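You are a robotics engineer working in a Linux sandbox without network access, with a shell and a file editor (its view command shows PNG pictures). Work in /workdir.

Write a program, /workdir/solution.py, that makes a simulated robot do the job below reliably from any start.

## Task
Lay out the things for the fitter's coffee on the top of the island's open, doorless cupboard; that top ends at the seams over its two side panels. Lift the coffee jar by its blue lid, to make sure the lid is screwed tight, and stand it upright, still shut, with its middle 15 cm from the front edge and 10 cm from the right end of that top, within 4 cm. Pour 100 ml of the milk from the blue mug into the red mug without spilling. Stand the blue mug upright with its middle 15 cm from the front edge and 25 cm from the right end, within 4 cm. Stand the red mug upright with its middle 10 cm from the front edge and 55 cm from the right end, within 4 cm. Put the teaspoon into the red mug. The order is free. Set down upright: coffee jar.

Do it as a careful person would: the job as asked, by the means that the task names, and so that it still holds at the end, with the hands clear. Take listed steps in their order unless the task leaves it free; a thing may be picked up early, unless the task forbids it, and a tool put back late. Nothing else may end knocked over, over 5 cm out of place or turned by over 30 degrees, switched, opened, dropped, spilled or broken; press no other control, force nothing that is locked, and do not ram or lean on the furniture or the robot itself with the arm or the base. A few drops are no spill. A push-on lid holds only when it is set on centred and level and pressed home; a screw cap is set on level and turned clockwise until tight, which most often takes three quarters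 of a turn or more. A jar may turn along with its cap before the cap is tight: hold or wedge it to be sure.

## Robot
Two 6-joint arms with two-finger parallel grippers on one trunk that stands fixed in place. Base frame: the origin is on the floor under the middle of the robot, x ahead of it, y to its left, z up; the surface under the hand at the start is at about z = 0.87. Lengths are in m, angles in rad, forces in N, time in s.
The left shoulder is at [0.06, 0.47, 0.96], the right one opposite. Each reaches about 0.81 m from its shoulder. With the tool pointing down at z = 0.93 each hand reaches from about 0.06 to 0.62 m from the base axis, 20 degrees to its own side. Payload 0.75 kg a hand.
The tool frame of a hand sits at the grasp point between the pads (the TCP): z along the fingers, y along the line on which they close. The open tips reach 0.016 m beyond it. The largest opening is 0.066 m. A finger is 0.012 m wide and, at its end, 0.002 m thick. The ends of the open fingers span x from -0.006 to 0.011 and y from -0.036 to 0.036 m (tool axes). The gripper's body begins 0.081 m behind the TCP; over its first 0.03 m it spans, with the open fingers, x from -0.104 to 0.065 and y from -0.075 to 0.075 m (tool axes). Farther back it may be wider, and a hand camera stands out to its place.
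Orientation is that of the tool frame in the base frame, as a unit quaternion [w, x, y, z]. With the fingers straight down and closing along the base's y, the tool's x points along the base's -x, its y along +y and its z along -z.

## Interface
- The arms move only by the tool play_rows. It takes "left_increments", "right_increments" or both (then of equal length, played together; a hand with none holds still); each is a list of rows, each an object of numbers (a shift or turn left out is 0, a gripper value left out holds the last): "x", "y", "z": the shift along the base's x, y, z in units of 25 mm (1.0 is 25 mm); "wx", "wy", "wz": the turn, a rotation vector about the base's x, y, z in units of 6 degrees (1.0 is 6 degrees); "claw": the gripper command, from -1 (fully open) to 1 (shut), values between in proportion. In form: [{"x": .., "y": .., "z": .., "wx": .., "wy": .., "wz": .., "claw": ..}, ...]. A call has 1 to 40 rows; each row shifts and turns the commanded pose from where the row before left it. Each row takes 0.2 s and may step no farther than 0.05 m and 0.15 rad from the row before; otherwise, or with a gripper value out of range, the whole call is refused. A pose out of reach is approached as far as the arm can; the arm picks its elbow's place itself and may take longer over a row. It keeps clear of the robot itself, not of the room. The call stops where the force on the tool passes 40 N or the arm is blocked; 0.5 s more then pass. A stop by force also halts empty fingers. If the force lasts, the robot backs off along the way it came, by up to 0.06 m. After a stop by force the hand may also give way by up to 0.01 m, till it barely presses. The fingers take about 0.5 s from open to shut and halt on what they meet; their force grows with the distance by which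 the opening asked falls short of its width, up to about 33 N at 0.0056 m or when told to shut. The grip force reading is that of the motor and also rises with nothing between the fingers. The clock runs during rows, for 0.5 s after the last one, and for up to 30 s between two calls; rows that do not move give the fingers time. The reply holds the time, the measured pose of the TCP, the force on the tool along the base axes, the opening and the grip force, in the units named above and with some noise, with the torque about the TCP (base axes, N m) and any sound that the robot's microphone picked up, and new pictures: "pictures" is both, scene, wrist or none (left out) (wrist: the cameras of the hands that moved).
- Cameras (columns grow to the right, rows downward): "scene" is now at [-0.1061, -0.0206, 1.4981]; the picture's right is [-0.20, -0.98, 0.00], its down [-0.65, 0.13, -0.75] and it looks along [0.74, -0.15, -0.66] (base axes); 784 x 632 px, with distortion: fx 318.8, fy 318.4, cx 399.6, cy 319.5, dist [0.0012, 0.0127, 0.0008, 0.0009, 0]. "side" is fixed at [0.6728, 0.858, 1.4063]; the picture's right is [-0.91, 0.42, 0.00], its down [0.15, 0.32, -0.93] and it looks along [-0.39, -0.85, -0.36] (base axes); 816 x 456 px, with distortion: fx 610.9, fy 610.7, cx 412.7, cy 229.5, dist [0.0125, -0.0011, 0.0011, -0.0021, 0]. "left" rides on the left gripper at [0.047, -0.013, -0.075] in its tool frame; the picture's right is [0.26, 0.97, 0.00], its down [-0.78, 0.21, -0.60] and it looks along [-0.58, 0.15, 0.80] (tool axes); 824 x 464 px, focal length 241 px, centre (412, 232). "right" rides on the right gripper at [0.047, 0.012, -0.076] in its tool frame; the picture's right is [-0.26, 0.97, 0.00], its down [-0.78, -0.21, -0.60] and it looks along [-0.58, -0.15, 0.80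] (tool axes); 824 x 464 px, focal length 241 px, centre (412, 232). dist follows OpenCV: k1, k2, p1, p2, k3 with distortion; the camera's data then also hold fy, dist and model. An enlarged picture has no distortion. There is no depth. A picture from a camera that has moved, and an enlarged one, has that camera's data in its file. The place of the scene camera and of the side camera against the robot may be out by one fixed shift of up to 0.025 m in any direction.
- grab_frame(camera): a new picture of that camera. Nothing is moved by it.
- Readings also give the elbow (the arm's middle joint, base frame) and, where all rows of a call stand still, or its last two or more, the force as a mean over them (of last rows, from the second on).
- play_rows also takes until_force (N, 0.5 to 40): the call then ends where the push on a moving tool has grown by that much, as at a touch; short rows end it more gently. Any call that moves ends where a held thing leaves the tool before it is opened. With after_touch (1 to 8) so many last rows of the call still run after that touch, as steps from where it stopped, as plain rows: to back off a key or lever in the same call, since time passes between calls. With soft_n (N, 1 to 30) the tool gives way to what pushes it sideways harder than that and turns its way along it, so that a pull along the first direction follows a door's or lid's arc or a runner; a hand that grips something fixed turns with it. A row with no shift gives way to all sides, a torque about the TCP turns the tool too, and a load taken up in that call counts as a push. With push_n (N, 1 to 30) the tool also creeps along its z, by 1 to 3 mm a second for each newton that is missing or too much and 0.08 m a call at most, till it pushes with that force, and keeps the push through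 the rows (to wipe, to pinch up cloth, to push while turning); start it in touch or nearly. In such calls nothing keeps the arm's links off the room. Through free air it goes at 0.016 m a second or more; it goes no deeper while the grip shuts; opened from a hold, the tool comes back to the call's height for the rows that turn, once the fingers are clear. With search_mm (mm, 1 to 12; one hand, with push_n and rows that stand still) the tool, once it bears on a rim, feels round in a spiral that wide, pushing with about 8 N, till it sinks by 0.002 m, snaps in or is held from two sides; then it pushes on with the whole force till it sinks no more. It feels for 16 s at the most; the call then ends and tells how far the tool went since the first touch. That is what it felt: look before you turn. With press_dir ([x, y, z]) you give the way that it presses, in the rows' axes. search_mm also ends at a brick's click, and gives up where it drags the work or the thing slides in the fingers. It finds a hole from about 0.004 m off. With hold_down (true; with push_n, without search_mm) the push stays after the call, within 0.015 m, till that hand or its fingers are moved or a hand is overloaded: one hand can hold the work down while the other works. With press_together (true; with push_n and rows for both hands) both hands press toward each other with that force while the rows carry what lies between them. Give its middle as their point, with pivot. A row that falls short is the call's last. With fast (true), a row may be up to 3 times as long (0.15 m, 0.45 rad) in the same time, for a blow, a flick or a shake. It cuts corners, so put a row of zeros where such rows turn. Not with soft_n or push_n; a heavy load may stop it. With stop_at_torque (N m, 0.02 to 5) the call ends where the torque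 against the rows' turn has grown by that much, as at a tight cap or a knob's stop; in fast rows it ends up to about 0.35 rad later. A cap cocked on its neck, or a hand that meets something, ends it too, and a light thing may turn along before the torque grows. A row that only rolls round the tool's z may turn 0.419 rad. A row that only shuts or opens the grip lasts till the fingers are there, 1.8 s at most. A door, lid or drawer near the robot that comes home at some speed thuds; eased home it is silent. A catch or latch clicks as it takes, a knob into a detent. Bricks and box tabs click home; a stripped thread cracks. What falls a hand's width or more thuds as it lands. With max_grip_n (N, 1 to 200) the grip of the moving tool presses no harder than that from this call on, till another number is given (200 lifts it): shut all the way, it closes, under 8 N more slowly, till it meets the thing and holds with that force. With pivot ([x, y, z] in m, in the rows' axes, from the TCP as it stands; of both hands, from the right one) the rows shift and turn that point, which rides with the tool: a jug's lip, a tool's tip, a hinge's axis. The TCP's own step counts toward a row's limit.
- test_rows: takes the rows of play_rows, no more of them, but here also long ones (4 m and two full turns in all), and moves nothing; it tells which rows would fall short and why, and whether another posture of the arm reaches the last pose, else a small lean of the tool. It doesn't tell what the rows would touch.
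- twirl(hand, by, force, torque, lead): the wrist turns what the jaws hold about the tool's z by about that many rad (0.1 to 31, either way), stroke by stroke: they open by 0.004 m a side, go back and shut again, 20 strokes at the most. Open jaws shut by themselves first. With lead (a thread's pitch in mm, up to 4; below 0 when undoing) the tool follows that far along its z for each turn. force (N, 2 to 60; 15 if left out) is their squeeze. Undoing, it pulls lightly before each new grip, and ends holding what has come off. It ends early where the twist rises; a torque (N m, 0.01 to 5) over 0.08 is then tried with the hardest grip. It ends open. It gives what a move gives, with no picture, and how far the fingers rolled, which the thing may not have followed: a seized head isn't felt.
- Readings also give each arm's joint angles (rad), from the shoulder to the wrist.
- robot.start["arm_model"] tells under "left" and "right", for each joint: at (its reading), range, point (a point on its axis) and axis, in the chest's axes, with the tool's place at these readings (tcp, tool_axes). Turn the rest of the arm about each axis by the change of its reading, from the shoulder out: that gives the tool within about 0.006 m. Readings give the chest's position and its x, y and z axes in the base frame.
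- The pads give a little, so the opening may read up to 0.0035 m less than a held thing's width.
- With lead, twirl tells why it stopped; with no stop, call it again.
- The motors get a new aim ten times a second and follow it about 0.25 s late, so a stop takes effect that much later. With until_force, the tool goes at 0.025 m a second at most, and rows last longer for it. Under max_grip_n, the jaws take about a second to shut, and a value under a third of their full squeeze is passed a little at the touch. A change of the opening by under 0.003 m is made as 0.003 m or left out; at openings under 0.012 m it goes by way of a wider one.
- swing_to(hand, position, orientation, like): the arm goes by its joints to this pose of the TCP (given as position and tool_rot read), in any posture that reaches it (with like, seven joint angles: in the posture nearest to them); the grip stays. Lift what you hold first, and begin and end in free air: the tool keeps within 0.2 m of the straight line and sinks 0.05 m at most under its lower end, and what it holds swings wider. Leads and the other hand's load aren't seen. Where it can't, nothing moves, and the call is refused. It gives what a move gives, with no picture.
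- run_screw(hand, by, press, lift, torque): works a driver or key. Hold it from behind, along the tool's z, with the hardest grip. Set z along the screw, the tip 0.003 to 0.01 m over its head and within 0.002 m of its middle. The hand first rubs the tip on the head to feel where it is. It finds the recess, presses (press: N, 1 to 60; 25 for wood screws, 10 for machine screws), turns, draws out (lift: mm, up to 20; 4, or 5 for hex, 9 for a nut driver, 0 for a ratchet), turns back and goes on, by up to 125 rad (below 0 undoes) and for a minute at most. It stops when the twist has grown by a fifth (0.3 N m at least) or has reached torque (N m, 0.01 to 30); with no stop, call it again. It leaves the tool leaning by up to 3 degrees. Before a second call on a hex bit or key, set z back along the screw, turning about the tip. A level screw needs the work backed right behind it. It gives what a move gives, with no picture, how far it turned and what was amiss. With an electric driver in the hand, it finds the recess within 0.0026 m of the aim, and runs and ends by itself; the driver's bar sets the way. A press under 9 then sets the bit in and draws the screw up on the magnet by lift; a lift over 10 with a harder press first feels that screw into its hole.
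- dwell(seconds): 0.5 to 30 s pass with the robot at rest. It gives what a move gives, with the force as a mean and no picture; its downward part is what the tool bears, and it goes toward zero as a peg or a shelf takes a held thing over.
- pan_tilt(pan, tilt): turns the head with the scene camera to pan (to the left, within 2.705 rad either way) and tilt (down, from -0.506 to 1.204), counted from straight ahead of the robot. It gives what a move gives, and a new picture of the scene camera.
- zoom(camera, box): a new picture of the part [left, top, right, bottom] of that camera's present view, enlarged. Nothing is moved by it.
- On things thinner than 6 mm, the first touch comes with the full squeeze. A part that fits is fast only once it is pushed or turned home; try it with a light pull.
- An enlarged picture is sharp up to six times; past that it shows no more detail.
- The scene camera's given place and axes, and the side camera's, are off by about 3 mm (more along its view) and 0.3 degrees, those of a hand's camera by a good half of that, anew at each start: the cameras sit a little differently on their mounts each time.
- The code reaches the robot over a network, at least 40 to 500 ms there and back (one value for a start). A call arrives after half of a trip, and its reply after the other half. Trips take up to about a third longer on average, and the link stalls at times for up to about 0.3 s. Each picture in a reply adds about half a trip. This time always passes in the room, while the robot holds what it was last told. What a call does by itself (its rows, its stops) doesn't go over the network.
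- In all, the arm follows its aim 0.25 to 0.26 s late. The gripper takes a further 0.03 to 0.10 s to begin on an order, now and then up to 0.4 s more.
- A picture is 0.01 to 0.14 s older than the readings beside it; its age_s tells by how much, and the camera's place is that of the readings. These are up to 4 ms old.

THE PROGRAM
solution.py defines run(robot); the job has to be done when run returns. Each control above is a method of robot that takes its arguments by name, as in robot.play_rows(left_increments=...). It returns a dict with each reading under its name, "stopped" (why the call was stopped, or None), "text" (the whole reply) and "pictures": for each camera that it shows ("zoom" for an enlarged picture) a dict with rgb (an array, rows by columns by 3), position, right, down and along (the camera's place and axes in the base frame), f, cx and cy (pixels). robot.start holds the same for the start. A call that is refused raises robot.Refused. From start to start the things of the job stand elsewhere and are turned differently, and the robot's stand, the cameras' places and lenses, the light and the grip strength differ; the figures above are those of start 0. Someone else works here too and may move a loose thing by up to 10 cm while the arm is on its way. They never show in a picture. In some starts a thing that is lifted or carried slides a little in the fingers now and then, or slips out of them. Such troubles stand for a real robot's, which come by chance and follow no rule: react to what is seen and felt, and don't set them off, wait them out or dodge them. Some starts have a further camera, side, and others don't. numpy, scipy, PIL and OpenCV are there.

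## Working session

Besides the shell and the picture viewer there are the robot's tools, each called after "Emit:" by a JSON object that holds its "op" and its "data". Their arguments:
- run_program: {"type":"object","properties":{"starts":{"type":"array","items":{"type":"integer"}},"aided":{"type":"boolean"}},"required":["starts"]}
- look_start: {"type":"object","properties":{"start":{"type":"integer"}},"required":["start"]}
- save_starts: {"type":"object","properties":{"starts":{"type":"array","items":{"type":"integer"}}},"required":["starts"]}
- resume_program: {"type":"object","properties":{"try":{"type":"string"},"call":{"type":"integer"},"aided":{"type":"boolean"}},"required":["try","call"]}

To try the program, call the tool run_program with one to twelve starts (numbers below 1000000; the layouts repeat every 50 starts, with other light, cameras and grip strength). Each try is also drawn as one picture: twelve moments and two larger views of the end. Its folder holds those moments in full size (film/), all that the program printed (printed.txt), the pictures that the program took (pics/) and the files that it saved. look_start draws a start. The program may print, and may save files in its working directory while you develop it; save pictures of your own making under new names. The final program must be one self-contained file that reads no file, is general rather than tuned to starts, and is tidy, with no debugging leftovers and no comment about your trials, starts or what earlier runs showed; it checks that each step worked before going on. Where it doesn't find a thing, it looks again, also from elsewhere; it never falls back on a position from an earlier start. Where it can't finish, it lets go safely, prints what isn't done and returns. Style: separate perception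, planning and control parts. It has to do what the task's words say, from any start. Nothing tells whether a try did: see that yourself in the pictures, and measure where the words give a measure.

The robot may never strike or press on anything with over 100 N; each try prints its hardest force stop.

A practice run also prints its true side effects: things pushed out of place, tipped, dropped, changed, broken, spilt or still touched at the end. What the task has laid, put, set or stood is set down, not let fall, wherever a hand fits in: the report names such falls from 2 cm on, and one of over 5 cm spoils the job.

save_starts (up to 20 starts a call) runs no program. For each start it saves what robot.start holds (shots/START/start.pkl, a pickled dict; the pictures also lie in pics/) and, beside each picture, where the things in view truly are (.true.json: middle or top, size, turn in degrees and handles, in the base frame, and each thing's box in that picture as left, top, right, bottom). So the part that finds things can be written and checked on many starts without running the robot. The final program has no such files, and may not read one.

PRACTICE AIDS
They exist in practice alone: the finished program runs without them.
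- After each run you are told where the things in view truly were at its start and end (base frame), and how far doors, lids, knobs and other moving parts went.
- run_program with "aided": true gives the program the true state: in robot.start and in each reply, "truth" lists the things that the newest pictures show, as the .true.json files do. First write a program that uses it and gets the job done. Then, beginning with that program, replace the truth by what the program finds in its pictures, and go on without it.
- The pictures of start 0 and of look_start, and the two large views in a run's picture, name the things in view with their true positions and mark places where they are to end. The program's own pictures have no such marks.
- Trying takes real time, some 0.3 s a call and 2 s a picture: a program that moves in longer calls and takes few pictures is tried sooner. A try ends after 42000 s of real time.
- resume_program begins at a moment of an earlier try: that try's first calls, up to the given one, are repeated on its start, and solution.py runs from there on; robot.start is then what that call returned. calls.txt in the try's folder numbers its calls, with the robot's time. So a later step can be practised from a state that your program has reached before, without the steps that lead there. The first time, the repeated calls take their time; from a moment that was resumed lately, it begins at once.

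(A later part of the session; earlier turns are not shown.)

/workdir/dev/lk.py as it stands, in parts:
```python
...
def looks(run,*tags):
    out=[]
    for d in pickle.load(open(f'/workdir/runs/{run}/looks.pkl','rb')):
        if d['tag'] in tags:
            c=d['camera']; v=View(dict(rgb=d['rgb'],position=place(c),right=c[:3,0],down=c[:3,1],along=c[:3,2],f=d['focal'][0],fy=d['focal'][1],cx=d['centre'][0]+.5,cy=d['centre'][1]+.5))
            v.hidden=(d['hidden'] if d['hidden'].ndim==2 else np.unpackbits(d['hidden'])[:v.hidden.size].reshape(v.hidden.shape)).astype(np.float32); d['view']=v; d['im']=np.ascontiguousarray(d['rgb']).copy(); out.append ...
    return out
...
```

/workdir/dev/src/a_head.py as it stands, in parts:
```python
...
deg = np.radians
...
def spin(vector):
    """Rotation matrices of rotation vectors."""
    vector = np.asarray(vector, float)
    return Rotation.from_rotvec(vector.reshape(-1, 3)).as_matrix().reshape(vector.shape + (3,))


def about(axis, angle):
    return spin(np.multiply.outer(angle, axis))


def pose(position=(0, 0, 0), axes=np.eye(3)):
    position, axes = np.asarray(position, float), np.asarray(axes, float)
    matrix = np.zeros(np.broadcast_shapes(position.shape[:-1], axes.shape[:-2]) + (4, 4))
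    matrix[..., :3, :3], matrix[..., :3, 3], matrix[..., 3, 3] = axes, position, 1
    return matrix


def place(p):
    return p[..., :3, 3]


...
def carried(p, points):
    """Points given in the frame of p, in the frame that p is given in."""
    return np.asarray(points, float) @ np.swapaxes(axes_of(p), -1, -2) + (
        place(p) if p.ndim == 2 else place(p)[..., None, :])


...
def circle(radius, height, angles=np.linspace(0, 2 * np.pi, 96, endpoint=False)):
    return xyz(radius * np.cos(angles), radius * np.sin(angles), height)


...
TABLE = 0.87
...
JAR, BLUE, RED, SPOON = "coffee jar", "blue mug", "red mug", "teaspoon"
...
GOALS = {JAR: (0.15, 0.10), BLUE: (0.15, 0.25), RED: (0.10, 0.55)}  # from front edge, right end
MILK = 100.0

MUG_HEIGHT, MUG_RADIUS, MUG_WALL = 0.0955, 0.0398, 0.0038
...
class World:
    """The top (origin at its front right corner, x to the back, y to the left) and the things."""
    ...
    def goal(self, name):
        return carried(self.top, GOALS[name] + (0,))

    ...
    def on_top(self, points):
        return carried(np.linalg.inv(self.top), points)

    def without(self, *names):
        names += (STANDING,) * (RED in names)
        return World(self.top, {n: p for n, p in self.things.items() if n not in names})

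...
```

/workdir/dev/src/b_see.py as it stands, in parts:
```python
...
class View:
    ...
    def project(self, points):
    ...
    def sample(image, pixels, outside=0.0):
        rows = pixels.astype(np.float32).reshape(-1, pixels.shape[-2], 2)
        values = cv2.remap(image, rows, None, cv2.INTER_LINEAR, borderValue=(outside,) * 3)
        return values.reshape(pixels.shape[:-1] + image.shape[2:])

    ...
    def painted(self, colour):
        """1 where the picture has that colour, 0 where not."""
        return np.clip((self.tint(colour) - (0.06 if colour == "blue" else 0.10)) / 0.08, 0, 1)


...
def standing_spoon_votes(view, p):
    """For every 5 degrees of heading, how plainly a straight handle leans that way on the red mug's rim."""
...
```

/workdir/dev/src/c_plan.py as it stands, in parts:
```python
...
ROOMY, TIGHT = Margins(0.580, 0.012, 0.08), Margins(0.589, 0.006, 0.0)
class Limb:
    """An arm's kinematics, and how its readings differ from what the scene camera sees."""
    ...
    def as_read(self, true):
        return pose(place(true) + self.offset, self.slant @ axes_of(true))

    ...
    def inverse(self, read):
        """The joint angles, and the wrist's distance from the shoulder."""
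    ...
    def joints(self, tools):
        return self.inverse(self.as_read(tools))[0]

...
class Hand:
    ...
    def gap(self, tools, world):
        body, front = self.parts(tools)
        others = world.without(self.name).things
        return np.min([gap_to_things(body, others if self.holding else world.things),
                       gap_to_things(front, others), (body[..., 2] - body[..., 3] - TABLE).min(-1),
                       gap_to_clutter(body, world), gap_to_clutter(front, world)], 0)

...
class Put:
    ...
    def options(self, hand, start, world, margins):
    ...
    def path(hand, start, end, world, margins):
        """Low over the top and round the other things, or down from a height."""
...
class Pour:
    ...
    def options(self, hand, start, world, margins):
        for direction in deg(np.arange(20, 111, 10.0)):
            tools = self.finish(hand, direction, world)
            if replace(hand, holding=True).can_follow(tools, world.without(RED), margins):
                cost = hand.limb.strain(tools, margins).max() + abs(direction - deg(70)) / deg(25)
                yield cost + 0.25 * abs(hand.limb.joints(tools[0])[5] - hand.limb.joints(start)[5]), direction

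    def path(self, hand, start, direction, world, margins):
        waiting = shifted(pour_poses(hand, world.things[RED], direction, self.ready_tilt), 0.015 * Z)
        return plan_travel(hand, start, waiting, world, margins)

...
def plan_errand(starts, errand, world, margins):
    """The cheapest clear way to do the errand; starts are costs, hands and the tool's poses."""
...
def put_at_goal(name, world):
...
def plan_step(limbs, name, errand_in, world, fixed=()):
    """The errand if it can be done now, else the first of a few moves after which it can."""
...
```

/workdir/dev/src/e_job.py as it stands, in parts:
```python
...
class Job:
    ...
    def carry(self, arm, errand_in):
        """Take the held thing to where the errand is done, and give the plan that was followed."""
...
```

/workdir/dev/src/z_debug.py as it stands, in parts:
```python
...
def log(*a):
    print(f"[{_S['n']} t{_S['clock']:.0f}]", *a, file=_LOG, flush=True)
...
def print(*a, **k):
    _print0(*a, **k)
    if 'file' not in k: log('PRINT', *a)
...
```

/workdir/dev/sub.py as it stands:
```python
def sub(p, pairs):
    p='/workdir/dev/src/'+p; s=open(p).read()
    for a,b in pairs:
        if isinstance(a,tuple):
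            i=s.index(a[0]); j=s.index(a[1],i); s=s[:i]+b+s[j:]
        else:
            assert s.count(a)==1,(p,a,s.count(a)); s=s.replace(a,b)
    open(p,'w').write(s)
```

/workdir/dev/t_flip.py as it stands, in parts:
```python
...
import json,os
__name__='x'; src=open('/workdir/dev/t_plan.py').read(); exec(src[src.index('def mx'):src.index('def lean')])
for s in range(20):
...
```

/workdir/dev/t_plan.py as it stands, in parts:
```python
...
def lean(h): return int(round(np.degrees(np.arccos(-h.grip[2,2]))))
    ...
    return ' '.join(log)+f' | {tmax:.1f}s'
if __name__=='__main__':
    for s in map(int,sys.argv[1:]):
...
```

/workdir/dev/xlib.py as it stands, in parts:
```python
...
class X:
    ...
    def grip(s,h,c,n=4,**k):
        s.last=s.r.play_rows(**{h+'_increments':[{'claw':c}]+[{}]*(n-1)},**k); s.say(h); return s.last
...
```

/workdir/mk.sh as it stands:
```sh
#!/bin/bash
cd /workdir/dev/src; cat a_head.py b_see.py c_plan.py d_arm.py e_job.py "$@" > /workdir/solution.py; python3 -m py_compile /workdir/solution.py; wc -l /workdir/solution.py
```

Emit:
{"op": "run_program", "data": {"starts": [53,66], "aided": true}}

```text
start 53: the program ran to its end; ended at 399 s after 220 calls; force stops 0; side effects: none; picture: runs/033_start53/film.png
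truly, at the start (base frame, m): coffee jar middle [0.498, -0.189, 0.951], turned 38.0 degrees; island open cupboard top top [0.45, -0.025, 0.87], turned -90.0 degrees; mug middle [0.499, 0.224, 0.917], turned 160.0 degrees; mug middle [0.511, 0.072, 0.917], turned -29.0 degrees; teaspoon middle [0.399, -0.066, 0.877], turned -23.0 degrees; lid middle [0.498, -0.189, 1.023], turned 38.0 degrees
truly, at the end (base frame, m): coffee jar middle [0.457, -0.249, 0.951], turned 47.0 degrees; island open cupboard top top [0.45, -0.025, 0.87], turned -90.0 degrees; mug middle [0.453, -0.102, 0.917], turned 168.0 degrees; mug middle [0.411, 0.204, 0.917], turned 90.0 degrees; teaspoon middle [0.428, 0.182, 0.938], turned 168.0 degrees; lid middle [0.457, -0.249, 1.023], turned 47.0 degrees; tool battery middle [0.586, 0.498, 0.908], turned -86.0 degrees; battery two release catch middle [0.592, 0.441, 0.908], turned to -0.0 degrees (shut 0.0, open 12.0)
truly, parts that move: battery two release catch turns from 0 (shut) to 12 (open) degrees: -0 at the start, -0 to -0 on the way, -0 at the end; cordless drill trigger slides from 0 (shut) to 9 (open) mm: -0 at the start, -0 to -0 on the way, -0 at the end; cordless drill chuck turns from 0 (shut) to 360 (open) degrees: -0 at the start, -0 to -0 on the way, -0 at the end
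While standing the red mug in its place: the red mug is not where it was seen.
The coffee things are laid out.

start 66: the program ran to its end; ended at 506 s after 285 calls; force stops 0; side effects: none; picture: runs/033_start66/film.png
truly, at the start (base frame, m): coffee jar middle [0.495, -0.243, 0.951], turned -133.0 degrees; island open cupboard top top [0.4, -0.125, 0.87], turned -90.0 degrees; mug middle [0.402, 0.09, 0.917], turned 180.0 degrees; mug middle [0.46, -0.083, 0.917], turned 165.0 degrees; teaspoon middle [0.308, -0.201, 0.877], turned 122.0 degrees; lid middle [0.495, -0.243, 1.023], turned -133.0 degrees; tool battery middle [0.536, 0.398, 0.908], turned -86.0 degrees; battery two release catch middle [0.542, 0.341, 0.908], turned to -0.0 degrees (shut 0.0, open 12.0); last cleat screw middle [0.57, 0.59, 0.926], slid to 0.0 (shut 0.0, open 0.018); middle cleat screw middle [0.57, 0.71, 0.926], slid to 0.0 (shut 0.0, open 0.018)
truly, at the end (base frame, m): coffee jar middle [0.407, -0.351, 0.951], turned -141.0 degrees; island open cupboard top top [0.4, -0.125, 0.87], turned -90.0 degrees; mug middle [0.426, -0.202, 0.917], turned -36.0 degrees; mug middle [0.353, 0.109, 0.917], turned 140.0 degrees; teaspoon middle [0.367, 0.121, 0.941], turned -101.0 degrees; lid middle [0.407, -0.351, 1.023], turned -141.0 degrees; tool battery middle [0.536, 0.398, 0.908], turned -86.0 degrees; last cleat screw middle [0.57, 0.59, 0.926], slid to 0.0 (shut 0.0, open 0.018); battery two release catch middle [0.542, 0.341, 0.908], turned to -0.0 degrees (shut 0.0, open 12.0); long spirit level middle [0.599, -0.562, 0.898], turned 92.0 degrees; middle cleat screw middle [0.57, 0.71, 0.926], slid to 0.0 (shut 0.0, open 0.018)
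truly, parts that move: battery two release catch turns from 0 (shut) to 12 (open) degrees: -0 at the start, -0 to -0 on the way, -0 at the end; last cleat screw slides from 0 (shut) to 18 (open) mm: 0 at the start, 0 to 0 on the way, 0 at the end; middle cleat screw slides from 0 (shut) to 18 (open) mm: 0 at the start, 0 to 0 on the way, 0 at the end; cordless drill chuck turns from 0 (shut) to 360 (open) degrees: -0 at the start, -0 to -0 on the way, -0 at the end; cordless drill trigger slides from 0 (shut) to 9 (open) mm: -0 at the start, -0 to -0 on the way, -0 at the end; cordless drill direction switch slides from 0 (shut) to 14 (open) mm: 0 at the start, 0 to 0 on the way, 0 at the end
While standing the red mug in its place: there is no clear way for the blue mug.
The coffee things are laid out.
```

```bash
cd /workdir; grep -B9 -A8 "no clear way" runs/033_start66/log.txt | cut -c1-170; grep -B6 -A5 "not where" runs/033_start53/log.txt | cut -c1-170; grep -h "no clear way" runs/02[5-9]*/log.txt runs/03*/log.txt | wc -l;  grep -l "no clear way" runs/02[5-9]*/log.txt runs/03*/log.txt
```

```text
[58 t86]  locate True 0.58 off [ 8.8 12.2 -0.4] slant [ 0.5 -0.3 -0. ] tilt 0.1
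[63 t95]  touch exp 5.7 went 5.3 calls 4
[68 t106] survey blue[159 538]175 teaspoon[ 44 249]121 coffee[146  98]0 red[ 58 469]180
[68 t106] PLAN left blue mug Put lean 10 az -102 end [228. 510.]
[71 t115]  sight blue 0.87 off [13.  15.7  0.7] slant [ 3.2 -0.4 -0. ] head 175
[75 t121]  sight blue 0.98 off [13.6 14.7  0.9] slant [ 3.4 -0.3  0. ] head 175
[77 t125]  shut w 5.3 shift [ 0.4  0.3 -0.6]
[78 t127]   move left [ 2.8 -0.5  6.7]
[79 t127]  hold 0.77 w 3.7 moved [-1.8 -0.6 16.6] [0.9 2.6 0.2]
[79 t127] PRINT While standing the red mug in its place: there is no clear way for the blue mug.
[79 t127] RECOVER [('blue mug', True, 0.0037), (None, False, 0.066)] fit 0.77
[82 t130]  locate True 0.83 off [12.7 14.3  1.2] slant [ 3.3 -0.4  0. ] tilt 0.3
[90 t139]  touch exp 0.0 went 10.3 calls 7
[95 t150] survey teaspoon[ 44 250]121 coffee[146  98]0 red[ 58 469]-180 blue[167 538]-175
[95 t150] PLAN left blue mug Put lean 20 az -127 end [228. 530.]
[98 t159]  sight blue 0.90 off [14.8 14.7  0. ] slant [4.3 0.1 0. ] head -175
[102 t166]   move left [-1.7  0.4 -1.3] [ 1.2  0.8 -1.7] [ 1.  -1.5  1.1] [ 0.5  0.7 -0.3]
[103 t166]  sight blue 0.89 off [14.4 13.7 -0.3] slant [ 4.2 -0.   0. ] head -175
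[30 t46]  hold 1.00 w 63.7 moved [ 0.1 -0.1 -0. ] [-0.2 -0.1  0.1]
[32 t48]  locate True 0.71 off [-2.9 11.2  0.2] slant [-0.9  1.  -0. ] tilt 0.7
[37 t54]  touch exp 7.5 went 7.7 calls 4
[42 t63] survey blue[208 569]160 red[187 432]-30 teaspoon[ 88 284]-22 coffee[147 100]-0
[42 t63] PLAN left red mug Put lean 20 az -113 end [ 97.5 540.8]
[45 t71]  sight red 0.92 off [-3.2  9.6 -3.7] slant [ 3.3 -1.4 -0. ] head -30
[47 t75] PRINT While standing the red mug in its place: the red mug is not where it was seen.
[47 t75] RECOVER [('red mug', False, 0.0329), (None, False, 0.0661)] fit 0.12
[52 t87] survey blue[208 569]160 red[115 444]-35 teaspoon[ 88 284]-22 coffee[147 100]-0
[52 t87] PLAN left red mug Put lean 0 az 125 end [100.  540.5]
[55 t95]  sight red 0.79 off [-1.9 10.2 -1.3] slant [ 3.4 -2.2 -0. ] head -35
[59 t100]  sight red 0.84 off [-1.5 10.  -0.6] slant [ 3.5 -2.2 -0. ] head -35
5
runs/029_start13/log.txt
runs/031_start66/log.txt
runs/032_start53/log.txt
runs/032_start66/log.txt
runs/033_start66/log.txt
```

```bash
cd /workdir; cat > /tmp/t66.py <<'E'
import sys; sys.argv=['x']
exec(open('dev/t_plan.py').read().split("if __name__")[0])
top=pose((0.250,-0.458,TABLE))
def T(x,y,h): return top@pose((x/1e3,y/1e3,0),about(Z,deg(h)))
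w=World(top,{BLUE:T(159,538,175),SPOON:T(44,249,121),JAR:T(146,98,0),RED:T(58,469,180)})
L,R=Limb('left'),Limb('right')
L.offset=R.offset=np.array([9,11.5,0.7])*1e-3
p=plan_step([L,R],RED,lambda w:put_at_goal(RED,w),w)
print(p.hand.limb.side,p.hand.name,lean(p.hand),np.degrees(np.arctan2(p.hand.grip[1,3],p.hand.grip[0,3])),w.on_top(place(p.end)),len(p.errand.ends))
h=p.hand; w2=w.without(BLUE)
print('q',L.joints(p.carry)[[0,-1]],L.inverse(L.as_read(p.carry))[1][[0,-1]],h.gap(p.carry,w2))
L.offset=np.array([13.6,14.7,.9])*1e-3; L.slant=spin(deg([3.4,-.3,0]))
print('q',L.joints(p.carry)[[0,-1]],L.inverse(L.as_read(p.carry))[1][[0,-1]])
for dz,tl in((0,0),(0.016,2.6),(-0.005,3)):
    h2=replace(h,grip=pose(dz*Z,about(Y,deg(tl)))@h.grip); start=p.carry[0]
    o=[(c,e) for c,e in p.errand.options(h2,start,w2,TIGHT) if np.isfinite(c)]
    print(dz,len(o),plan_errand([(0,h2,start)],p.errand,w2,TIGHT) is not None, h2.gap(start[None],w2))
E
python3 /tmp/t66.py
```

```text
left blue mug 10 -78.1667804752025 [0.228 0.51  0.   ] 1760
q [[-0.713  0.573  1.057 -0.135  1.622 -0.887]
 [-0.768  0.69   0.851 -0.115  1.469 -2.422]] [0.551 0.574] [0.034 0.034 0.028 0.023 0.02  0.018 0.02  0.023 0.029 0.037 0.046 0.056 0.066 0.061 0.056 0.052 0.048 0.048]
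q [[-0.721  0.61   0.992 -0.089  1.684 -0.904]
 [-0.775  0.74   0.756 -0.068  1.552 -2.434]] [0.559 0.582]
0 1 True [0.034]
0.016 0 False [0.035]
-0.005 0 False [0.035]
```

```bash
cd /workdir; python3 - <<'E'
exec(open('/workdir/dev/sub.py').read())
sub('a_head.py',[('MILK = 100.0\n','''SETBACK = 0.012  # of the top's board behind the doors beside it; either may count as the front edge
MILK = 100.0
'''),
('return carried(self.top, GOALS[name] + (0,))','return carried(self.top, GOALS[name] + (0,)) - SETBACK / 2 * self.top[:3, 0]')])
E
./mk.sh z_debug.py; cp -r dev/src dev/src_bak_ctx9a
```

```text
2290 /workdir/solution.py
```

Emit:
{"op": "run_program", "data": {"starts": [20,21,22,23,24,25], "aided": true}}

```text
start 20: the program ran to its end; ended at 460 s after 234 calls; force stops 0; side effects: none; picture: runs/034_start20/film.png
truly, at the start (base frame, m): coffee jar middle [0.482, -0.144, 0.951], turned -95.0 degrees; island open cupboard top top [0.4, -0.025, 0.87], turned -90.0 degrees; mug middle [0.345, 0.222, 0.917], turned -99.0 degrees; mug middle [0.375, 0.067, 0.917], turned -80.0 degrees; teaspoon middle [0.441, -0.034, 0.877], turned 0.0 degrees; lid middle [0.482, -0.144, 1.023], turned -95.0 degrees
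truly, at the end (base frame, m): coffee jar middle [0.407, -0.253, 0.951], turned -91.0 degrees; island open cupboard top top [0.4, -0.025, 0.87], turned -90.0 degrees; mug middle [0.413, -0.109, 0.917], turned -47.0 degrees; mug middle [0.349, 0.201, 0.917], turned 136.0 degrees; teaspoon middle [0.358, 0.172, 0.938], turned 92.0 degrees; lid middle [0.407, -0.253, 1.023], turned -91.0 degrees; tool battery middle [0.536, 0.498, 0.908], turned -86.0 degrees; battery two release catch middle [0.542, 0.441, 0.908], turned to -0.0 degrees (shut 0.0, open 12.0); last cleat screw middle [0.57, 0.69, 0.926], slid to 0.0 (shut 0.0, open 0.018); long spirit level middle [0.599, -0.462, 0.898], turned 92.0 degrees
truly, parts that move: battery two release catch turns from 0 (shut) to 12 (open) degrees: -0 at the start, -0 to -0 on the way, -0 at the end; last cleat screw slides from 0 (shut) to 18 (open) mm: 0 at the start, 0 to 0 on the way, 0 at the end; cordless drill trigger slides from 0 (shut) to 9 (open) mm: -0 at the start, -0 to -0 on the way, -0 at the end; cordless drill chuck turns from 0 (shut) to 360 (open) degrees: -0 at the start, -0 to -0 on the way, -0 at the end
The coffee things are laid out.

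start 21: the program ran to its end; ended at 419 s after 238 calls; force stops 0; side effects: none; picture: runs/034_start21/film.png
truly, at the start (base frame, m): coffee jar middle [0.492, -0.079, 0.951], turned -174.0 degrees; island open cupboard top top [0.4, -0.075, 0.87], turned -90.0 degrees; mug middle [0.323, 0.203, 0.917], turned 76.0 degrees; mug middle [0.358, 0.014, 0.917], turned -147.0 degrees; teaspoon middle [0.336, -0.156, 0.877], turned -24.0 degrees; lid middle [0.492, -0.079, 1.023], turned -174.0 degrees
truly, at the end (base frame, m): coffee jar middle [0.406, -0.305, 0.951], turned 171.0 degrees; island open cupboard top top [0.4, -0.075, 0.87], turned -90.0 degrees; mug middle [0.411, -0.16, 0.917], turned -78.0 degrees; mug middle [0.355, 0.151, 0.917], turned 101.0 degrees; teaspoon middle [0.37, 0.115, 0.941], turned 141.0 degrees; lid middle [0.406, -0.305, 1.023], turned 171.0 degrees; tool battery middle [0.536, 0.448, 0.908], turned -86.0 degrees; battery two release catch middle [0.542, 0.391, 0.908], turned to -0.0 degrees (shut 0.0, open 12.0); long spirit level middle [0.599, -0.512, 0.898], turned 92.0 degrees
truly, parts that move: battery two release catch turns from 0 (shut) to 12 (open) degrees: -0 at the start, -0 to -0 on the way, -0 at the end; cordless drill trigger slides from 0 (shut) to 9 (open) mm: -0 at the start, -0 to -0 on the way, -0 at the end; cordless drill chuck turns from 0 (shut) to 360 (open) degrees: -0 at the start, -0 to -0 on the way, -0 at the end
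While standing the red mug in its place: the red mug is not where it was seen.
The coffee things are laid out.

start 22: the program ran to its end; ended at 561 s after 315 calls; force stops 0; side effects: none; picture: runs/034_start22/film.png
truly, at the start (base frame, m): coffee jar middle [0.489, -0.136, 0.951], turned -34.0 degrees; island open cupboard top top [0.45, -0.075, 0.87], turned -90.0 degrees; mug middle [0.539, 0.143, 0.917], turned 180.0 degrees; mug middle [0.494, 0.025, 0.917], turned 148.0 degrees; teaspoon middle [0.373, -0.165, 0.877], turned -100.0 degrees; lid middle [0.489, -0.136, 1.023], turned -34.0 degrees; tool battery middle [0.586, 0.448, 0.908], turned -86.0 degrees; battery two release catch middle [0.592, 0.391, 0.908], turned to -0.0 degrees (shut 0.0, open 12.0); last cleat screw middle [0.62, 0.64, 0.926], slid to 0.0 (shut 0.0, open 0.018)
truly, at the end (base frame, m): coffee jar middle [0.45, -0.302, 0.951], turned -56.0 degrees; island open cupboard top top [0.45, -0.075, 0.87], turned -90.0 degrees; mug middle [0.454, -0.16, 0.917], turned -103.0 degrees; mug middle [0.402, 0.152, 0.917], turned 148.0 degrees; teaspoon middle [0.409, 0.127, 0.938], turned 81.0 degrees; lid middle [0.45, -0.302, 1.023], turned -56.0 degrees; tool battery middle [0.586, 0.448, 0.908], turned -86.0 degrees; battery two release catch middle [0.592, 0.391, 0.908], turned to -0.0 degrees (shut 0.0, open 12.0); last cleat screw middle [0.62, 0.64, 0.926], slid to 0.0 (shut 0.0, open 0.018)
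truly, parts that move: battery two release catch turns from 0 (shut) to 12 (open) degrees: -0 at the start, -0 to -0 on the way, -0 at the end; last cleat screw slides from 0 (shut) to 18 (open) mm: 0 at the start, 0 to 0 on the way, 0 at the end; cordless drill chuck turns from 0 (shut) to 360 (open) degrees: -0 at the start, -0 to -0 on the way, -0 at the end; cordless drill trigger slides from 0 (shut) to 9 (open) mm: -0 at the start, -0 to -0 on the way, -0 at the end; cordless drill direction switch slides from 0 (shut) to 14 (open) mm: 0 at the start, 0 to 0 on the way, 0 at the end
While lifting the jar and standing it in its place: the coffee jar slipped out of the fingers.
While putting the spoon into the red mug: the spoon has swung in the fingers and has to be taken anew.
While putting the spoon into the red mug: the spoon can't be seen in the red mug.
The coffee things are laid out.

start 23: the program ran to its end; ended at 392 s after 194 calls; force stops 0; side effects: none; picture: runs/034_start23/film.png
truly, at the start (base frame, m): coffee jar middle [0.431, -0.137, 0.951], turned 112.0 degrees; island open cupboard top top [0.4, -0.125, 0.87], turned -90.0 degrees; mug middle [0.367, 0.094, 0.917], turned -112.0 degrees; mug middle [0.402, -0.03, 0.917], turned 180.0 degrees; teaspoon middle [0.295, -0.133, 0.877], turned -105.0 degrees; lid middle [0.431, -0.137, 1.023], turned 112.0 degrees; tool battery middle [0.536, 0.398, 0.908], turned -86.0 degrees; battery two release catch middle [0.542, 0.341, 0.908], turned to -0.0 degrees (shut 0.0, open 12.0); middle cleat screw middle [0.57, 0.71, 0.926], slid to 0.0 (shut 0.0, open 0.018)
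truly, at the end (base frame, m): coffee jar middle [0.407, -0.351, 0.951], turned 81.0 degrees; island open cupboard top top [0.4, -0.125, 0.87], turned -90.0 degrees; mug middle [0.403, -0.208, 0.917], turned -96.0 degrees; mug middle [0.349, 0.101, 0.917], turned 166.0 degrees; teaspoon middle [0.383, 0.093, 0.938], turned 166.0 degrees; lid middle [0.407, -0.351, 1.023], turned 81.0 degrees; tool battery middle [0.536, 0.398, 0.908], turned -86.0 degrees; battery two release catch middle [0.542, 0.341, 0.908], turned to -0.0 degrees (shut 0.0, open 12.0); long spirit level middle [0.599, -0.561, 0.898], turned 92.0 degrees
truly, parts that move: battery two release catch turns from 0 (shut) to 12 (open) degrees: -0 at the start, -0 to -0 on the way, -0 at the end; middle cleat screw slides from 0 (shut) to 18 (open) mm: 0 at the start, 0 to 0 on the way, 0 at the end; cordless drill trigger slides from 0 (shut) to 9 (open) mm: -0 at the start, -0 to -0 on the way, -0 at the end; cordless drill chuck turns from 0 (shut) to 360 (open) degrees: -0 at the start, -0 to -0 on the way, -0 at the end
The coffee things are laid out.

start 24: the program ran to its end; ended at 332 s after 203 calls; force stops 0; side effects: none; picture: runs/034_start24/film.png
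truly, at the start (base frame, m): coffee jar middle [0.496, -0.207, 0.951], turned -46.0 degrees; island open cupboard top top [0.4, -0.075, 0.87], turned -90.0 degrees; mug middle [0.426, 0.18, 0.917], turned -119.0 degrees; mug middle [0.419, -0.003, 0.917], turned 45.0 degrees; teaspoon middle [0.314, -0.169, 0.877], turned -179.0 degrees; lid middle [0.496, -0.207, 1.023], turned -47.0 degrees; tool battery middle [0.536, 0.448, 0.908], turned -86.0 degrees; battery two release catch middle [0.542, 0.391, 0.908], turned to -0.0 degrees (shut 0.0, open 12.0)
truly, at the end (base frame, m): coffee jar middle [0.407, -0.305, 0.951], turned -47.0 degrees; island open cupboard top top [0.4, -0.075, 0.87], turned -90.0 degrees; mug middle [0.413, -0.16, 0.917], turned -55.0 degrees; mug middle [0.351, 0.155, 0.917], turned 63.0 degrees; teaspoon middle [0.36, 0.13, 0.939], turned 152.0 degrees; lid middle [0.407, -0.305, 1.023], turned -47.0 degrees; tool battery middle [0.536, 0.448, 0.908], turned -86.0 degrees; battery two release catch middle [0.542, 0.391, 0.908], turned to -0.0 degrees (shut 0.0, open 12.0); last cleat screw middle [0.57, 0.64, 0.926], slid to 0.0 (shut 0.0, open 0.018); long spirit level middle [0.599, -0.511, 0.898], turned 92.0 degrees
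truly, parts that move: battery two release catch turns from 0 (shut) to 12 (open) degrees: -0 at the start, -0 to -0 on the way, -0 at the end; last cleat screw slides from 0 (shut) to 18 (open) mm: 0 at the start, 0 to 0 on the way, 0 at the end; cordless drill trigger slides from 0 (shut) to 9 (open) mm: -0 at the start, -0 to -0 on the way, -0 at the end; cordless drill chuck turns from 0 (shut) to 360 (open) degrees: -0 at the start, -0 to -0 on the way, -0 at the end
The coffee things are laid out.

start 25: the program ran to its end; ended at 438 s after 266 calls; force stops 0; side effects: none; picture: runs/034_start25/film.png
truly, at the start (base frame, m): coffee jar middle [0.489, -0.126, 0.951], turned 56.0 degrees; island open cupboard top top [0.4, -0.025, 0.87], turned -90.0 degrees; mug middle [0.363, 0.21, 0.917], turned 113.0 degrees; mug middle [0.389, 0.057, 0.917], turned 160.0 degrees; teaspoon middle [0.318, -0.1, 0.877], turned 65.0 degrees; lid middle [0.489, -0.126, 1.023], turned 56.0 degrees
truly, at the end (base frame, m): coffee jar middle [0.407, -0.252, 0.951], turned 56.0 degrees; island open cupboard top top [0.4, -0.025, 0.87], turned -90.0 degrees; mug middle [0.408, -0.112, 0.917], turned -81.0 degrees; mug middle [0.352, 0.203, 0.917], turned 160.0 degrees; teaspoon middle [0.373, 0.179, 0.939], turned 100.0 degrees; lid middle [0.407, -0.252, 1.023], turned 56.0 degrees; tool battery middle [0.536, 0.498, 0.908], turned -86.0 degrees; battery two release catch middle [0.542, 0.441, 0.908], turned to -0.0 degrees (shut 0.0, open 12.0); last cleat screw middle [0.57, 0.69, 0.926], slid to 0.0 (shut 0.0, open 0.018); long spirit level middle [0.599, -0.462, 0.898], turned 92.0 degrees
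truly, parts that move: battery two release catch turns from 0 (shut) to 12 (open) degrees: -0 at the start, -0 to -0 on the way, -0 at the end; last cleat screw slides from 0 (shut) to 18 (open) mm: 0 at the start, 0 to 0 on the way, 0 at the end; cordless drill chuck turns from 0 (shut) to 360 (open) degrees: -0 at the start, -0 to -0 on the way, -0 at the end; cordless drill trigger slides from 0 (shut) to 9 (open) mm: -0 at the start, -0 to -0 on the way, -0 at the end
While putting the spoon into the red mug: the spoon has swung in the fingers and has to be taken anew.
The coffee things are laid out.
```

```bash
cd /workdir; cat > dev/sm.sh <<'E'
#!/bin/bash
for f in runs/$1*/log.txt; do echo "$(basename $(dirname $f)) $(grep -h GAUGE $f | grep -v 'red 0.0' | awk '{printf "all %.0f red %.0f; ", $5, $9}') $(grep -h FULL $f | sed -E 's/.*want ([0-9.]+).*seen ([0-9.]+).*(\[[0-9, ]+\])$/want \1 seen \2 true \3/') HELD $(grep -h HELD $f | awk '{printf "%s ", $5}') standing $(grep -h ' standing [0-9]' $f | awk '{printf "%s ", $5}') force $(grep -c '  force' $f) plans $(grep -c PLAN $f)"; done
E
chmod +x dev/sm.sh; dev/sm.sh 034; awk '/teaspoon Dip/{f=1} f' runs/034_start22/log.txt | cut -c1-170 | grep -v "path z"
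```

```text
034_start20 all 153 red 101;  want 74.5 seen 74.9 true [75, 0] HELD 0.29  standing 0.40 0.72  force 0 plans 7
034_start21 all 145 red 100;  want 76.4 seen 76.0 true [76, 0] HELD 0.48  standing 0.80 0.95  force 0 plans 8
034_start22 all 137 red 100;  want 78.4 seen 78.0 true [77, 0] HELD 0.42 0.51  standing 0.40 0.60 0.40 0.81  force 0 plans 9
034_start23 all 150 red 102;  want 75.4 seen 74.9 true [75, 0] HELD 0.51  standing 1.00 1.00  force 0 plans 6
034_start24 all 153 red 100;  want 74.8 seen 75.6 true [74, 0] HELD 0.54  standing 0.84 1.00  force 0 plans 6
034_start25 all 151 red 105;  want 75.1 seen 76.0 true [76, 0] HELD 0.23 0.28  standing 0.50 0.86  force 0 plans 8
[228 t389] PLAN left teaspoon Dip lean 30 az 180 end [345.  74.]
[231 t398]  sight teaspoon 0.69 off [16.4 25.9  3.3] slant [-0.3  3.2  0. ] head -78
[233 t402]  sight teaspoon 0.65 off [17.5 25.1  3.3] slant [-0.3  3.2  0. ] head -76
[239 t410]  touch exp 9.2 went 9.1 calls 4
[240 t412]  shut w 8.2 shift [-0.2  0.1 -0.1]
[241 t413]  hold 0.65 w 8.3 moved [0. 0. 0.] [0. 0. 0.]
[242 t419]  hold 0.65 w 8.2 moved [0. 0. 0.] [0. 0. 0.]
[245 t421]  sight red 0.33 off [15.9 20.4 -6. ] slant [-0.3  3.2  0. ] head 150
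[247 t422]  sight red 0.30 off [15.9 20.7 -4.5] slant [-0.3  3.2  0. ] head 150
[251 t426]  HELD fit 0.42 swing [-0.2 12.   2. ] tilt 86 true 83
[251 t426] PRINT While putting the spoon into the red mug: the spoon has swung in the fingers and has to be taken anew.
[251 t426] RECOVER [('teaspoon', True, 0.0082), (None, False, 0.0656)] fit 0.30
[254 t438]  locate False 0.74 off [15.9 20.7 -4.5] slant [-0.3  3.2  0. ] tilt 0.8
[258 t442]  touch exp 0.0 went -1.9 calls 3
[263 t453] survey coffee[141  98]0 red[107 543]150 blue[148 258]-105 teaspoon[ 99 438]15
[263 t453] PLAN left teaspoon Dip lean 15 az 180 end [255.  74.]
[266 t462]  sight teaspoon 0.70 off [15.4 25.8  3.3] slant [-0.3  3.2  0. ] head 17
[269 t468]  sight teaspoon 0.64 off [14.8 24.3  3.3] slant [-0.3  3.2  0. ] head 18
[275 t476]  touch exp 10.8 went 12.2 calls 4
[276 t477]  shut w 7.8 shift [ 0.7  1.6 -0.1]
[277 t479]  hold 0.64 w 7.8 moved [0. 0. 0.] [0. 0. 0.]
[278 t485]  hold 0.64 w 7.8 moved [0. 0. 0.] [0. 0. 0.]
[281 t487]  sight red 0.52 off [16.1 16.6  8. ] slant [-0.2  3.   0. ] head 150
[284 t489]  sight red 0.57 off [16.1 17.5  8. ] slant [-0.2  2.8  0. ] head 150
[287 t492]  HELD fit 0.51 swing [-0.  -1.5 -2. ] tilt 73 true 73
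[289 t497]  hold 0.57 w 7.8 moved [0. 0. 0.] [0. 0. 0.]
[296 t512]  sight red 0.87 off [12.9 20.1  3.4] slant [-0.3  3.2  0. ] head 150
[297 t517]  standing 175 0.40
[297 t517]  standing 140 0.60
[297 t517] PRINT While putting the spoon into the red mug: the spoon can't be seen in the red mug.
[297 t517] RECOVER [(None, False, 0.0658), (None, False, 0.0656)] fit 0.87
[310 t550] survey coffee[141  98]0 red[107 543]150 blue[148 258]-105
[313 t556]  sight red 0.88 off [12.6 19.9  3.2] slant [-0.4  3.1  0. ] head 150
[314 t561]  standing 215 0.40
[314 t561]  standing 245 0.81
[315 t561] survey coffee[141  98]0 red[107 543]150 blue[148 258]-105 teaspoon[107 543]-115
[315 t561] PRINT The coffee things are laid out.
```

```bash
cd /workdir; cat dev/lk.py | head -20; cat > /tmp/ts.py <<'E'
import sys,glob
exec(open('dev/lk.py').read())
E
grep -n "def \|^for\|^if" dev/t_gap.py | head
```

```text
import sys,pickle,glob,time
for f in 'a_head b_see c_plan d_arm e_job'.split(): exec(open(f'/workdir/dev/src/{f}.py').read())
sys.path.insert(0,'/workdir/dev'); import vz
np.set_printoptions(precision=1,suppress=True,linewidth=200)
def looks(run,*tags):
    out=[]
    for d in pickle.load(open(f'/workdir/runs/{run}/looks.pkl','rb')):
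        if d['tag'] in tags:
            c=d['camera']; v=View(dict(rgb=d['rgb'],position=place(c),right=c[:3,0],down=c[:3,1],along=c[:3,2],f=d['focal'][0],fy=d['focal'][1],cx=d['centre'][0]+.5,cy=d['centre'][1]+.5))
            v.hidden=(d['hidden'] if d['hidden'].ndim==2 else np.unpackbits(d['hidden'])[:v.hidden.size].reshape(v.hidden.shape)).astype(np.float32); d['view']=v; d['im']=np.ascontiguousarray(d['rgb']).copy(); out.append(d)
    return out
def crop(d,pts,m=0):
    b=d['view'].box(pts); return d['im'][b[1]:b[3],b[0]:b[2]]
4:def dataset(runs):
27:if __name__=='__main__':
```

```bash
cd /workdir; cat > /tmp/ts.py <<'E'
exec(open('dev/lk.py').read())
import os
neg=[];pos=[]
for r in sorted(glob.glob('runs/03*')):
    r=os.path.basename(r)
    if not os.path.exists(f'runs/{r}/looks.pkl'): continue
    for d in looks(r,'level'):
        pix=d['view'].project(carried(d['p'],circle(0.039,0.08)))
        if d['view'].sample(d['view'].painted('red'),pix).mean()>0.2: neg.append(standing_spoon_votes(d['view'],d['p']).max())
    s=[standing_spoon_votes(d['view'],d['p']).max() for d in looks(r,'standing')]
    if s and r!='031_start66': pos.append(max(s[:2]))
np.set_printoptions(precision=2); print(np.sort(neg)[::-1][:12],len(neg)); print(np.sort(pos))
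E
python3 /tmp/ts.py
```

```text
[0.6  0.56 0.43 0.4  0.4  0.4  0.4  0.4  0.4  0.4  0.4  0.4 ] 22
[0.6  0.72 0.73 0.86 0.87 0.89 0.95 1.   1.   1.   1.   1.   1.   1.   1.   1.   1.   1.   1.   1.   1.   1.  ]
```

Emit:
{"op": "run_program", "data": {"starts": [26,27,28,29,30,31], "aided": true}}

```text
start 26: the program ran to its end; ended at 387 s after 225 calls; force stops 0; side effects: none; picture: runs/035_start26/film.png
truly, at the start (base frame, m): coffee jar middle [0.487, -0.257, 0.951], turned -40.0 degrees; island open cupboard top top [0.4, -0.075, 0.87], turned -90.0 degrees; mug middle [0.35, 0.183, 0.917], turned -166.0 degrees; mug middle [0.403, -0.009, 0.917], turned 75.0 degrees; teaspoon middle [0.279, -0.05, 0.877], turned -86.0 degrees; tool battery middle [0.536, 0.448, 0.908], turned -86.0 degrees; battery two release catch middle [0.542, 0.391, 0.908], turned to -0.0 degrees (shut 0.0, open 12.0); last cleat screw middle [0.57, 0.64, 0.926], slid to 0.0 (shut 0.0, open 0.018)
truly, at the end (base frame, m): coffee jar middle [0.406, -0.302, 0.951], turned -39.0 degrees; island open cupboard top top [0.4, -0.075, 0.87], turned -90.0 degrees; mug middle [0.406, -0.166, 0.917], turned -83.0 degrees; mug middle [0.362, 0.155, 0.917], turned 83.0 degrees; teaspoon middle [0.38, 0.137, 0.939], turned 169.0 degrees; lid middle [0.406, -0.302, 1.023], turned -39.0 degrees; tool battery middle [0.536, 0.448, 0.908], turned -86.0 degrees; battery two release catch middle [0.542, 0.391, 0.908], turned to -0.0 degrees (shut 0.0, open 12.0); long spirit level middle [0.599, -0.511, 0.898], turned 92.0 degrees
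truly, parts that move: battery two release catch turns from 0 (shut) to 12 (open) degrees: -0 at the start, -0 to -0 on the way, -0 at the end; last cleat screw slides from 0 (shut) to 18 (open) mm: 0 at the start, 0 to 0 on the way, 0 at the end; cordless drill trigger slides from 0 (shut) to 9 (open) mm: -0 at the start, -0 to -0 on the way, -0 at the end; cordless drill chuck turns from 0 (shut) to 360 (open) degrees: -0 at the start, -0 to -0 on the way, -0 at the end
The coffee things are laid out.

start 27: the program ran to its end; ended at 418 s after 228 calls; force stops 0; side effects: none; picture: runs/035_start27/film.png
truly, at the start (base frame, m): coffee jar middle [0.479, -0.098, 0.951], turned -88.0 degrees; island open cupboard top top [0.4, -0.075, 0.87], turned -90.0 degrees; mug middle [0.344, 0.188, 0.917], turned -64.0 degrees; mug middle [0.374, 0.024, 0.917], turned -178.0 degrees; teaspoon middle [0.33, -0.169, 0.877], turned 108.0 degrees; lid middle [0.479, -0.098, 1.023], turned -88.0 degrees; tool battery middle [0.536, 0.448, 0.908], turned -86.0 degrees; battery two release catch middle [0.542, 0.391, 0.908], turned to -0.0 degrees (shut 0.0, open 12.0); last cleat screw middle [0.57, 0.64, 0.926], slid to 0.0 (shut 0.0, open 0.018)
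truly, at the end (base frame, m): coffee jar middle [0.409, -0.305, 0.951], turned -102.0 degrees; island open cupboard top top [0.4, -0.075, 0.87], turned -90.0 degrees; mug middle [0.406, -0.167, 0.917], turned -88.0 degrees; mug middle [0.358, 0.145, 0.917], turned 149.0 degrees; teaspoon middle [0.391, 0.128, 0.939], turned 150.0 degrees; lid middle [0.409, -0.305, 1.023], turned -102.0 degrees; tool battery middle [0.536, 0.448, 0.908], turned -86.0 degrees; battery two release catch middle [0.542, 0.391, 0.908], turned to -0.0 degrees (shut 0.0, open 12.0); last cleat screw middle [0.57, 0.64, 0.926], slid to 0.0 (shut 0.0, open 0.018); long spirit level middle [0.599, -0.511, 0.898], turned 92.0 degrees
truly, parts that move: battery two release catch turns from 0 (shut) to 12 (open) degrees: -0 at the start, -0 to -0 on the way, -0 at the end; last cleat screw slides from 0 (shut) to 18 (open) mm: 0 at the start, 0 to 0 on the way, 0 at the end; cordless drill trigger slides from 0 (shut) to 9 (open) mm: -0 at the start, -0 to -0 on the way, -0 at the end; cordless drill chuck turns from 0 (shut) to 360 (open) degrees: -0 at the start, -0 to -0 on the way, -0 at the end; middle cleat screw slides from 0 (shut) to 18 (open) mm: 0 at the start, 0 to 0 on the way, 0 at the end
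The coffee things are laid out.

start 28: the program ran to its end; ended at 351 s after 222 calls; force stops 0; side effects: none; picture: runs/035_start28/film.png
truly, at the start (base frame, m): coffee jar middle [0.434, -0.198, 0.951], turned -64.0 degrees; island open cupboard top top [0.4, -0.075, 0.87], turned -90.0 degrees; mug middle [0.448, 0.135, 0.917], turned -24.0 degrees; mug middle [0.44, 0.0, 0.917], turned -17.0 degrees; teaspoon middle [0.385, -0.093, 0.877], turned 5.0 degrees; lid middle [0.434, -0.198, 1.023], turned -64.0 degrees; tool battery middle [0.536, 0.448, 0.908], turned -86.0 degrees; battery two release catch middle [0.542, 0.391, 0.908], turned to -0.0 degrees (shut 0.0, open 12.0); last cleat screw middle [0.57, 0.64, 0.926], slid to 0.0 (shut 0.0, open 0.018)
truly, at the end (base frame, m): coffee jar middle [0.402, -0.303, 0.951], turned -80.0 degrees; island open cupboard top top [0.4, -0.075, 0.87], turned -90.0 degrees; mug middle [0.404, -0.157, 0.917], turned -91.0 degrees; mug middle [0.352, 0.144, 0.917], turned -56.0 degrees; teaspoon middle [0.362, 0.158, 0.939], turned 167.0 degrees; lid middle [0.402, -0.303, 1.023], turned -80.0 degrees; tool battery middle [0.536, 0.448, 0.908], turned -86.0 degrees; battery two release catch middle [0.542, 0.391, 0.908], turned to -0.0 degrees (shut 0.0, open 12.0); last cleat screw middle [0.57, 0.64, 0.926], slid to 0.0 (shut 0.0, open 0.018); long spirit level middle [0.599, -0.511, 0.898], turned 92.0 degrees
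truly, parts that move: battery two release catch turns from 0 (shut) to 12 (open) degrees: -0 at the start, -0 to -0 on the way, -0 at the end; last cleat screw slides from 0 (shut) to 18 (open) mm: 0 at the start, 0 to 0 on the way, 0 at the end; cordless drill trigger slides from 0 (shut) to 9 (open) mm: -0 at the start, -0 to -0 on the way, -0 at the end; cordless drill chuck turns from 0 (shut) to 360 (open) degrees: -0 at the start, -0 to -0 on the way, -0 at the end
While standing the red mug in its place: the red mug is not where it was seen.
The coffee things are laid out.

start 29: the program ran to its end; ended at 367 s after 229 calls; force stops 0; side effects: none; picture: runs/035_start29/film.png
truly, at the start (base frame, m): coffee jar middle [0.546, -0.251, 0.951], turned 36.0 degrees; island open cupboard top top [0.45, -0.075, 0.87], turned -90.0 degrees; mug middle [0.461, 0.196, 0.917], turned 9.0 degrees; mug middle [0.382, -0.016, 0.917], turned 147.0 degrees; teaspoon middle [0.38, -0.164, 0.877], turned 118.0 degrees; lid middle [0.546, -0.251, 1.023], turned 36.0 degrees
truly, at the end (base frame, m): coffee jar middle [0.456, -0.3, 0.951], turned 41.0 degrees; island open cupboard top top [0.45, -0.075, 0.87], turned -90.0 degrees; mug middle [0.454, -0.163, 0.917], turned -76.0 degrees; mug middle [0.4, 0.151, 0.917], turned 151.0 degrees; teaspoon middle [0.431, 0.133, 0.939], turned 160.0 degrees; lid middle [0.456, -0.3, 1.023], turned 41.0 degrees; tool battery middle [0.586, 0.448, 0.908], turned -86.0 degrees; battery two release catch middle [0.592, 0.391, 0.908], turned to -0.0 degrees (shut 0.0, open 12.0); last cleat screw middle [0.62, 0.64, 0.926], slid to 0.0 (shut 0.0, open 0.018)
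truly, parts that move: battery two release catch turns from 0 (shut) to 12 (open) degrees: -0 at the start, -0 to -0 on the way, -0 at the end; last cleat screw slides from 0 (shut) to 18 (open) mm: 0 at the start, 0 to 0 on the way, 0 at the end; cordless drill trigger slides from 0 (shut) to 9 (open) mm: -0 at the start, -0 to -0 on the way, -0 at the end; cordless drill chuck turns from 0 (shut) to 360 (open) degrees: -0 at the start, -0 to -0 on the way, -0 at the end; cordless drill direction switch slides from 0 (shut) to 14 (open) mm: 0 at the start, 0 to 0 on the way, 0 at the end
The coffee things are laid out.

start 30: the program ran to its end; ended at 401 s after 198 calls; force stops 0; side effects: none; picture: runs/035_start30/film.png
truly, at the start (base frame, m): coffee jar middle [0.434, -0.198, 0.951], turned -123.0 degrees; island open cupboard top top [0.4, -0.075, 0.87], turned -90.0 degrees; mug middle [0.457, 0.16, 0.917], turned -94.0 degrees; mug middle [0.473, 0.03, 0.917], turned -16.0 degrees; teaspoon middle [0.38, -0.064, 0.877], turned -171.0 degrees; lid middle [0.434, -0.198, 1.023], turned -123.0 degrees
truly, at the end (base frame, m): coffee jar middle [0.407, -0.299, 0.951], turned -139.0 degrees; island open cupboard top top [0.4, -0.075, 0.87], turned -90.0 degrees; mug middle [0.411, -0.16, 0.917], turned -33.0 degrees; mug middle [0.361, 0.16, 0.917], turned 70.0 degrees; teaspoon middle [0.36, 0.128, 0.938], turned 111.0 degrees; lid middle [0.407, -0.299, 1.023], turned -139.0 degrees; tool battery middle [0.536, 0.448, 0.908], turned -86.0 degrees; battery two release catch middle [0.542, 0.391, 0.908], turned to -0.0 degrees (shut 0.0, open 12.0); last cleat screw middle [0.57, 0.64, 0.926], slid to 0.0 (shut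 0.0, open 0.018); long spirit level middle [0.599, -0.511, 0.898], turned 92.0 degrees
truly, parts that move: battery two release catch turns from 0 (shut) to 12 (open) degrees: -0 at the start, -0 to -0 on the way, -0 at the end; last cleat screw slides from 0 (shut) to 18 (open) mm: 0 at the start, 0 to 0 on the way, 0 at the end; cordless drill chuck turns from 0 (shut) to 360 (open) degrees: -0 at the start, -0 to -0 on the way, -0 at the end; cordless drill trigger slides from 0 (shut) to 9 (open) mm: -0 at the start, -0 to -0 on the way, -0 at the end
The coffee things are laid out.

start 31: the program ran to its end; ended at 374 s after 226 calls; force stops 0; side effects: none; picture: runs/035_start31/film.png
truly, at the start (base frame, m): coffee jar middle [0.541, -0.187, 0.951], turned 180.0 degrees; island open cupboard top top [0.45, -0.025, 0.87], turned -90.0 degrees; mug middle [0.46, 0.25, 0.917], turned -16.0 degrees; mug middle [0.409, 0.059, 0.917], turned 135.0 degrees; teaspoon middle [0.42, -0.109, 0.877], turned 78.0 degrees; lid middle [0.541, -0.187, 1.023], turned 180.0 degrees
truly, at the end (base frame, m): coffee jar middle [0.452, -0.251, 0.951], turned -178.0 degrees; island open cupboard top top [0.45, -0.025, 0.87], turned -90.0 degrees; mug middle [0.456, -0.102, 0.917], turned 22.0 degrees; mug middle [0.406, 0.197, 0.917], turned 142.0 degrees; teaspoon middle [0.436, 0.2, 0.941], turned -162.0 degrees; lid middle [0.452, -0.251, 1.023], turned -178.0 degrees; tool battery middle [0.586, 0.498, 0.908], turned -86.0 degrees; battery two release catch middle [0.592, 0.441, 0.908], turned to -0.0 degrees (shut 0.0, open 12.0)
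truly, parts that move: battery two release catch turns from 0 (shut) to 12 (open) degrees: -0 at the start, -0 to -0 on the way, -0 at the end; cordless drill trigger slides from 0 (shut) to 9 (open) mm: -0 at the start, -0 to -0 on the way, -0 at the end; cordless drill chuck turns from 0 (shut) to 360 (open) degrees: -0 at the start, -0 to -0 on the way, -0 at the end
The coffee things are laid out.
```

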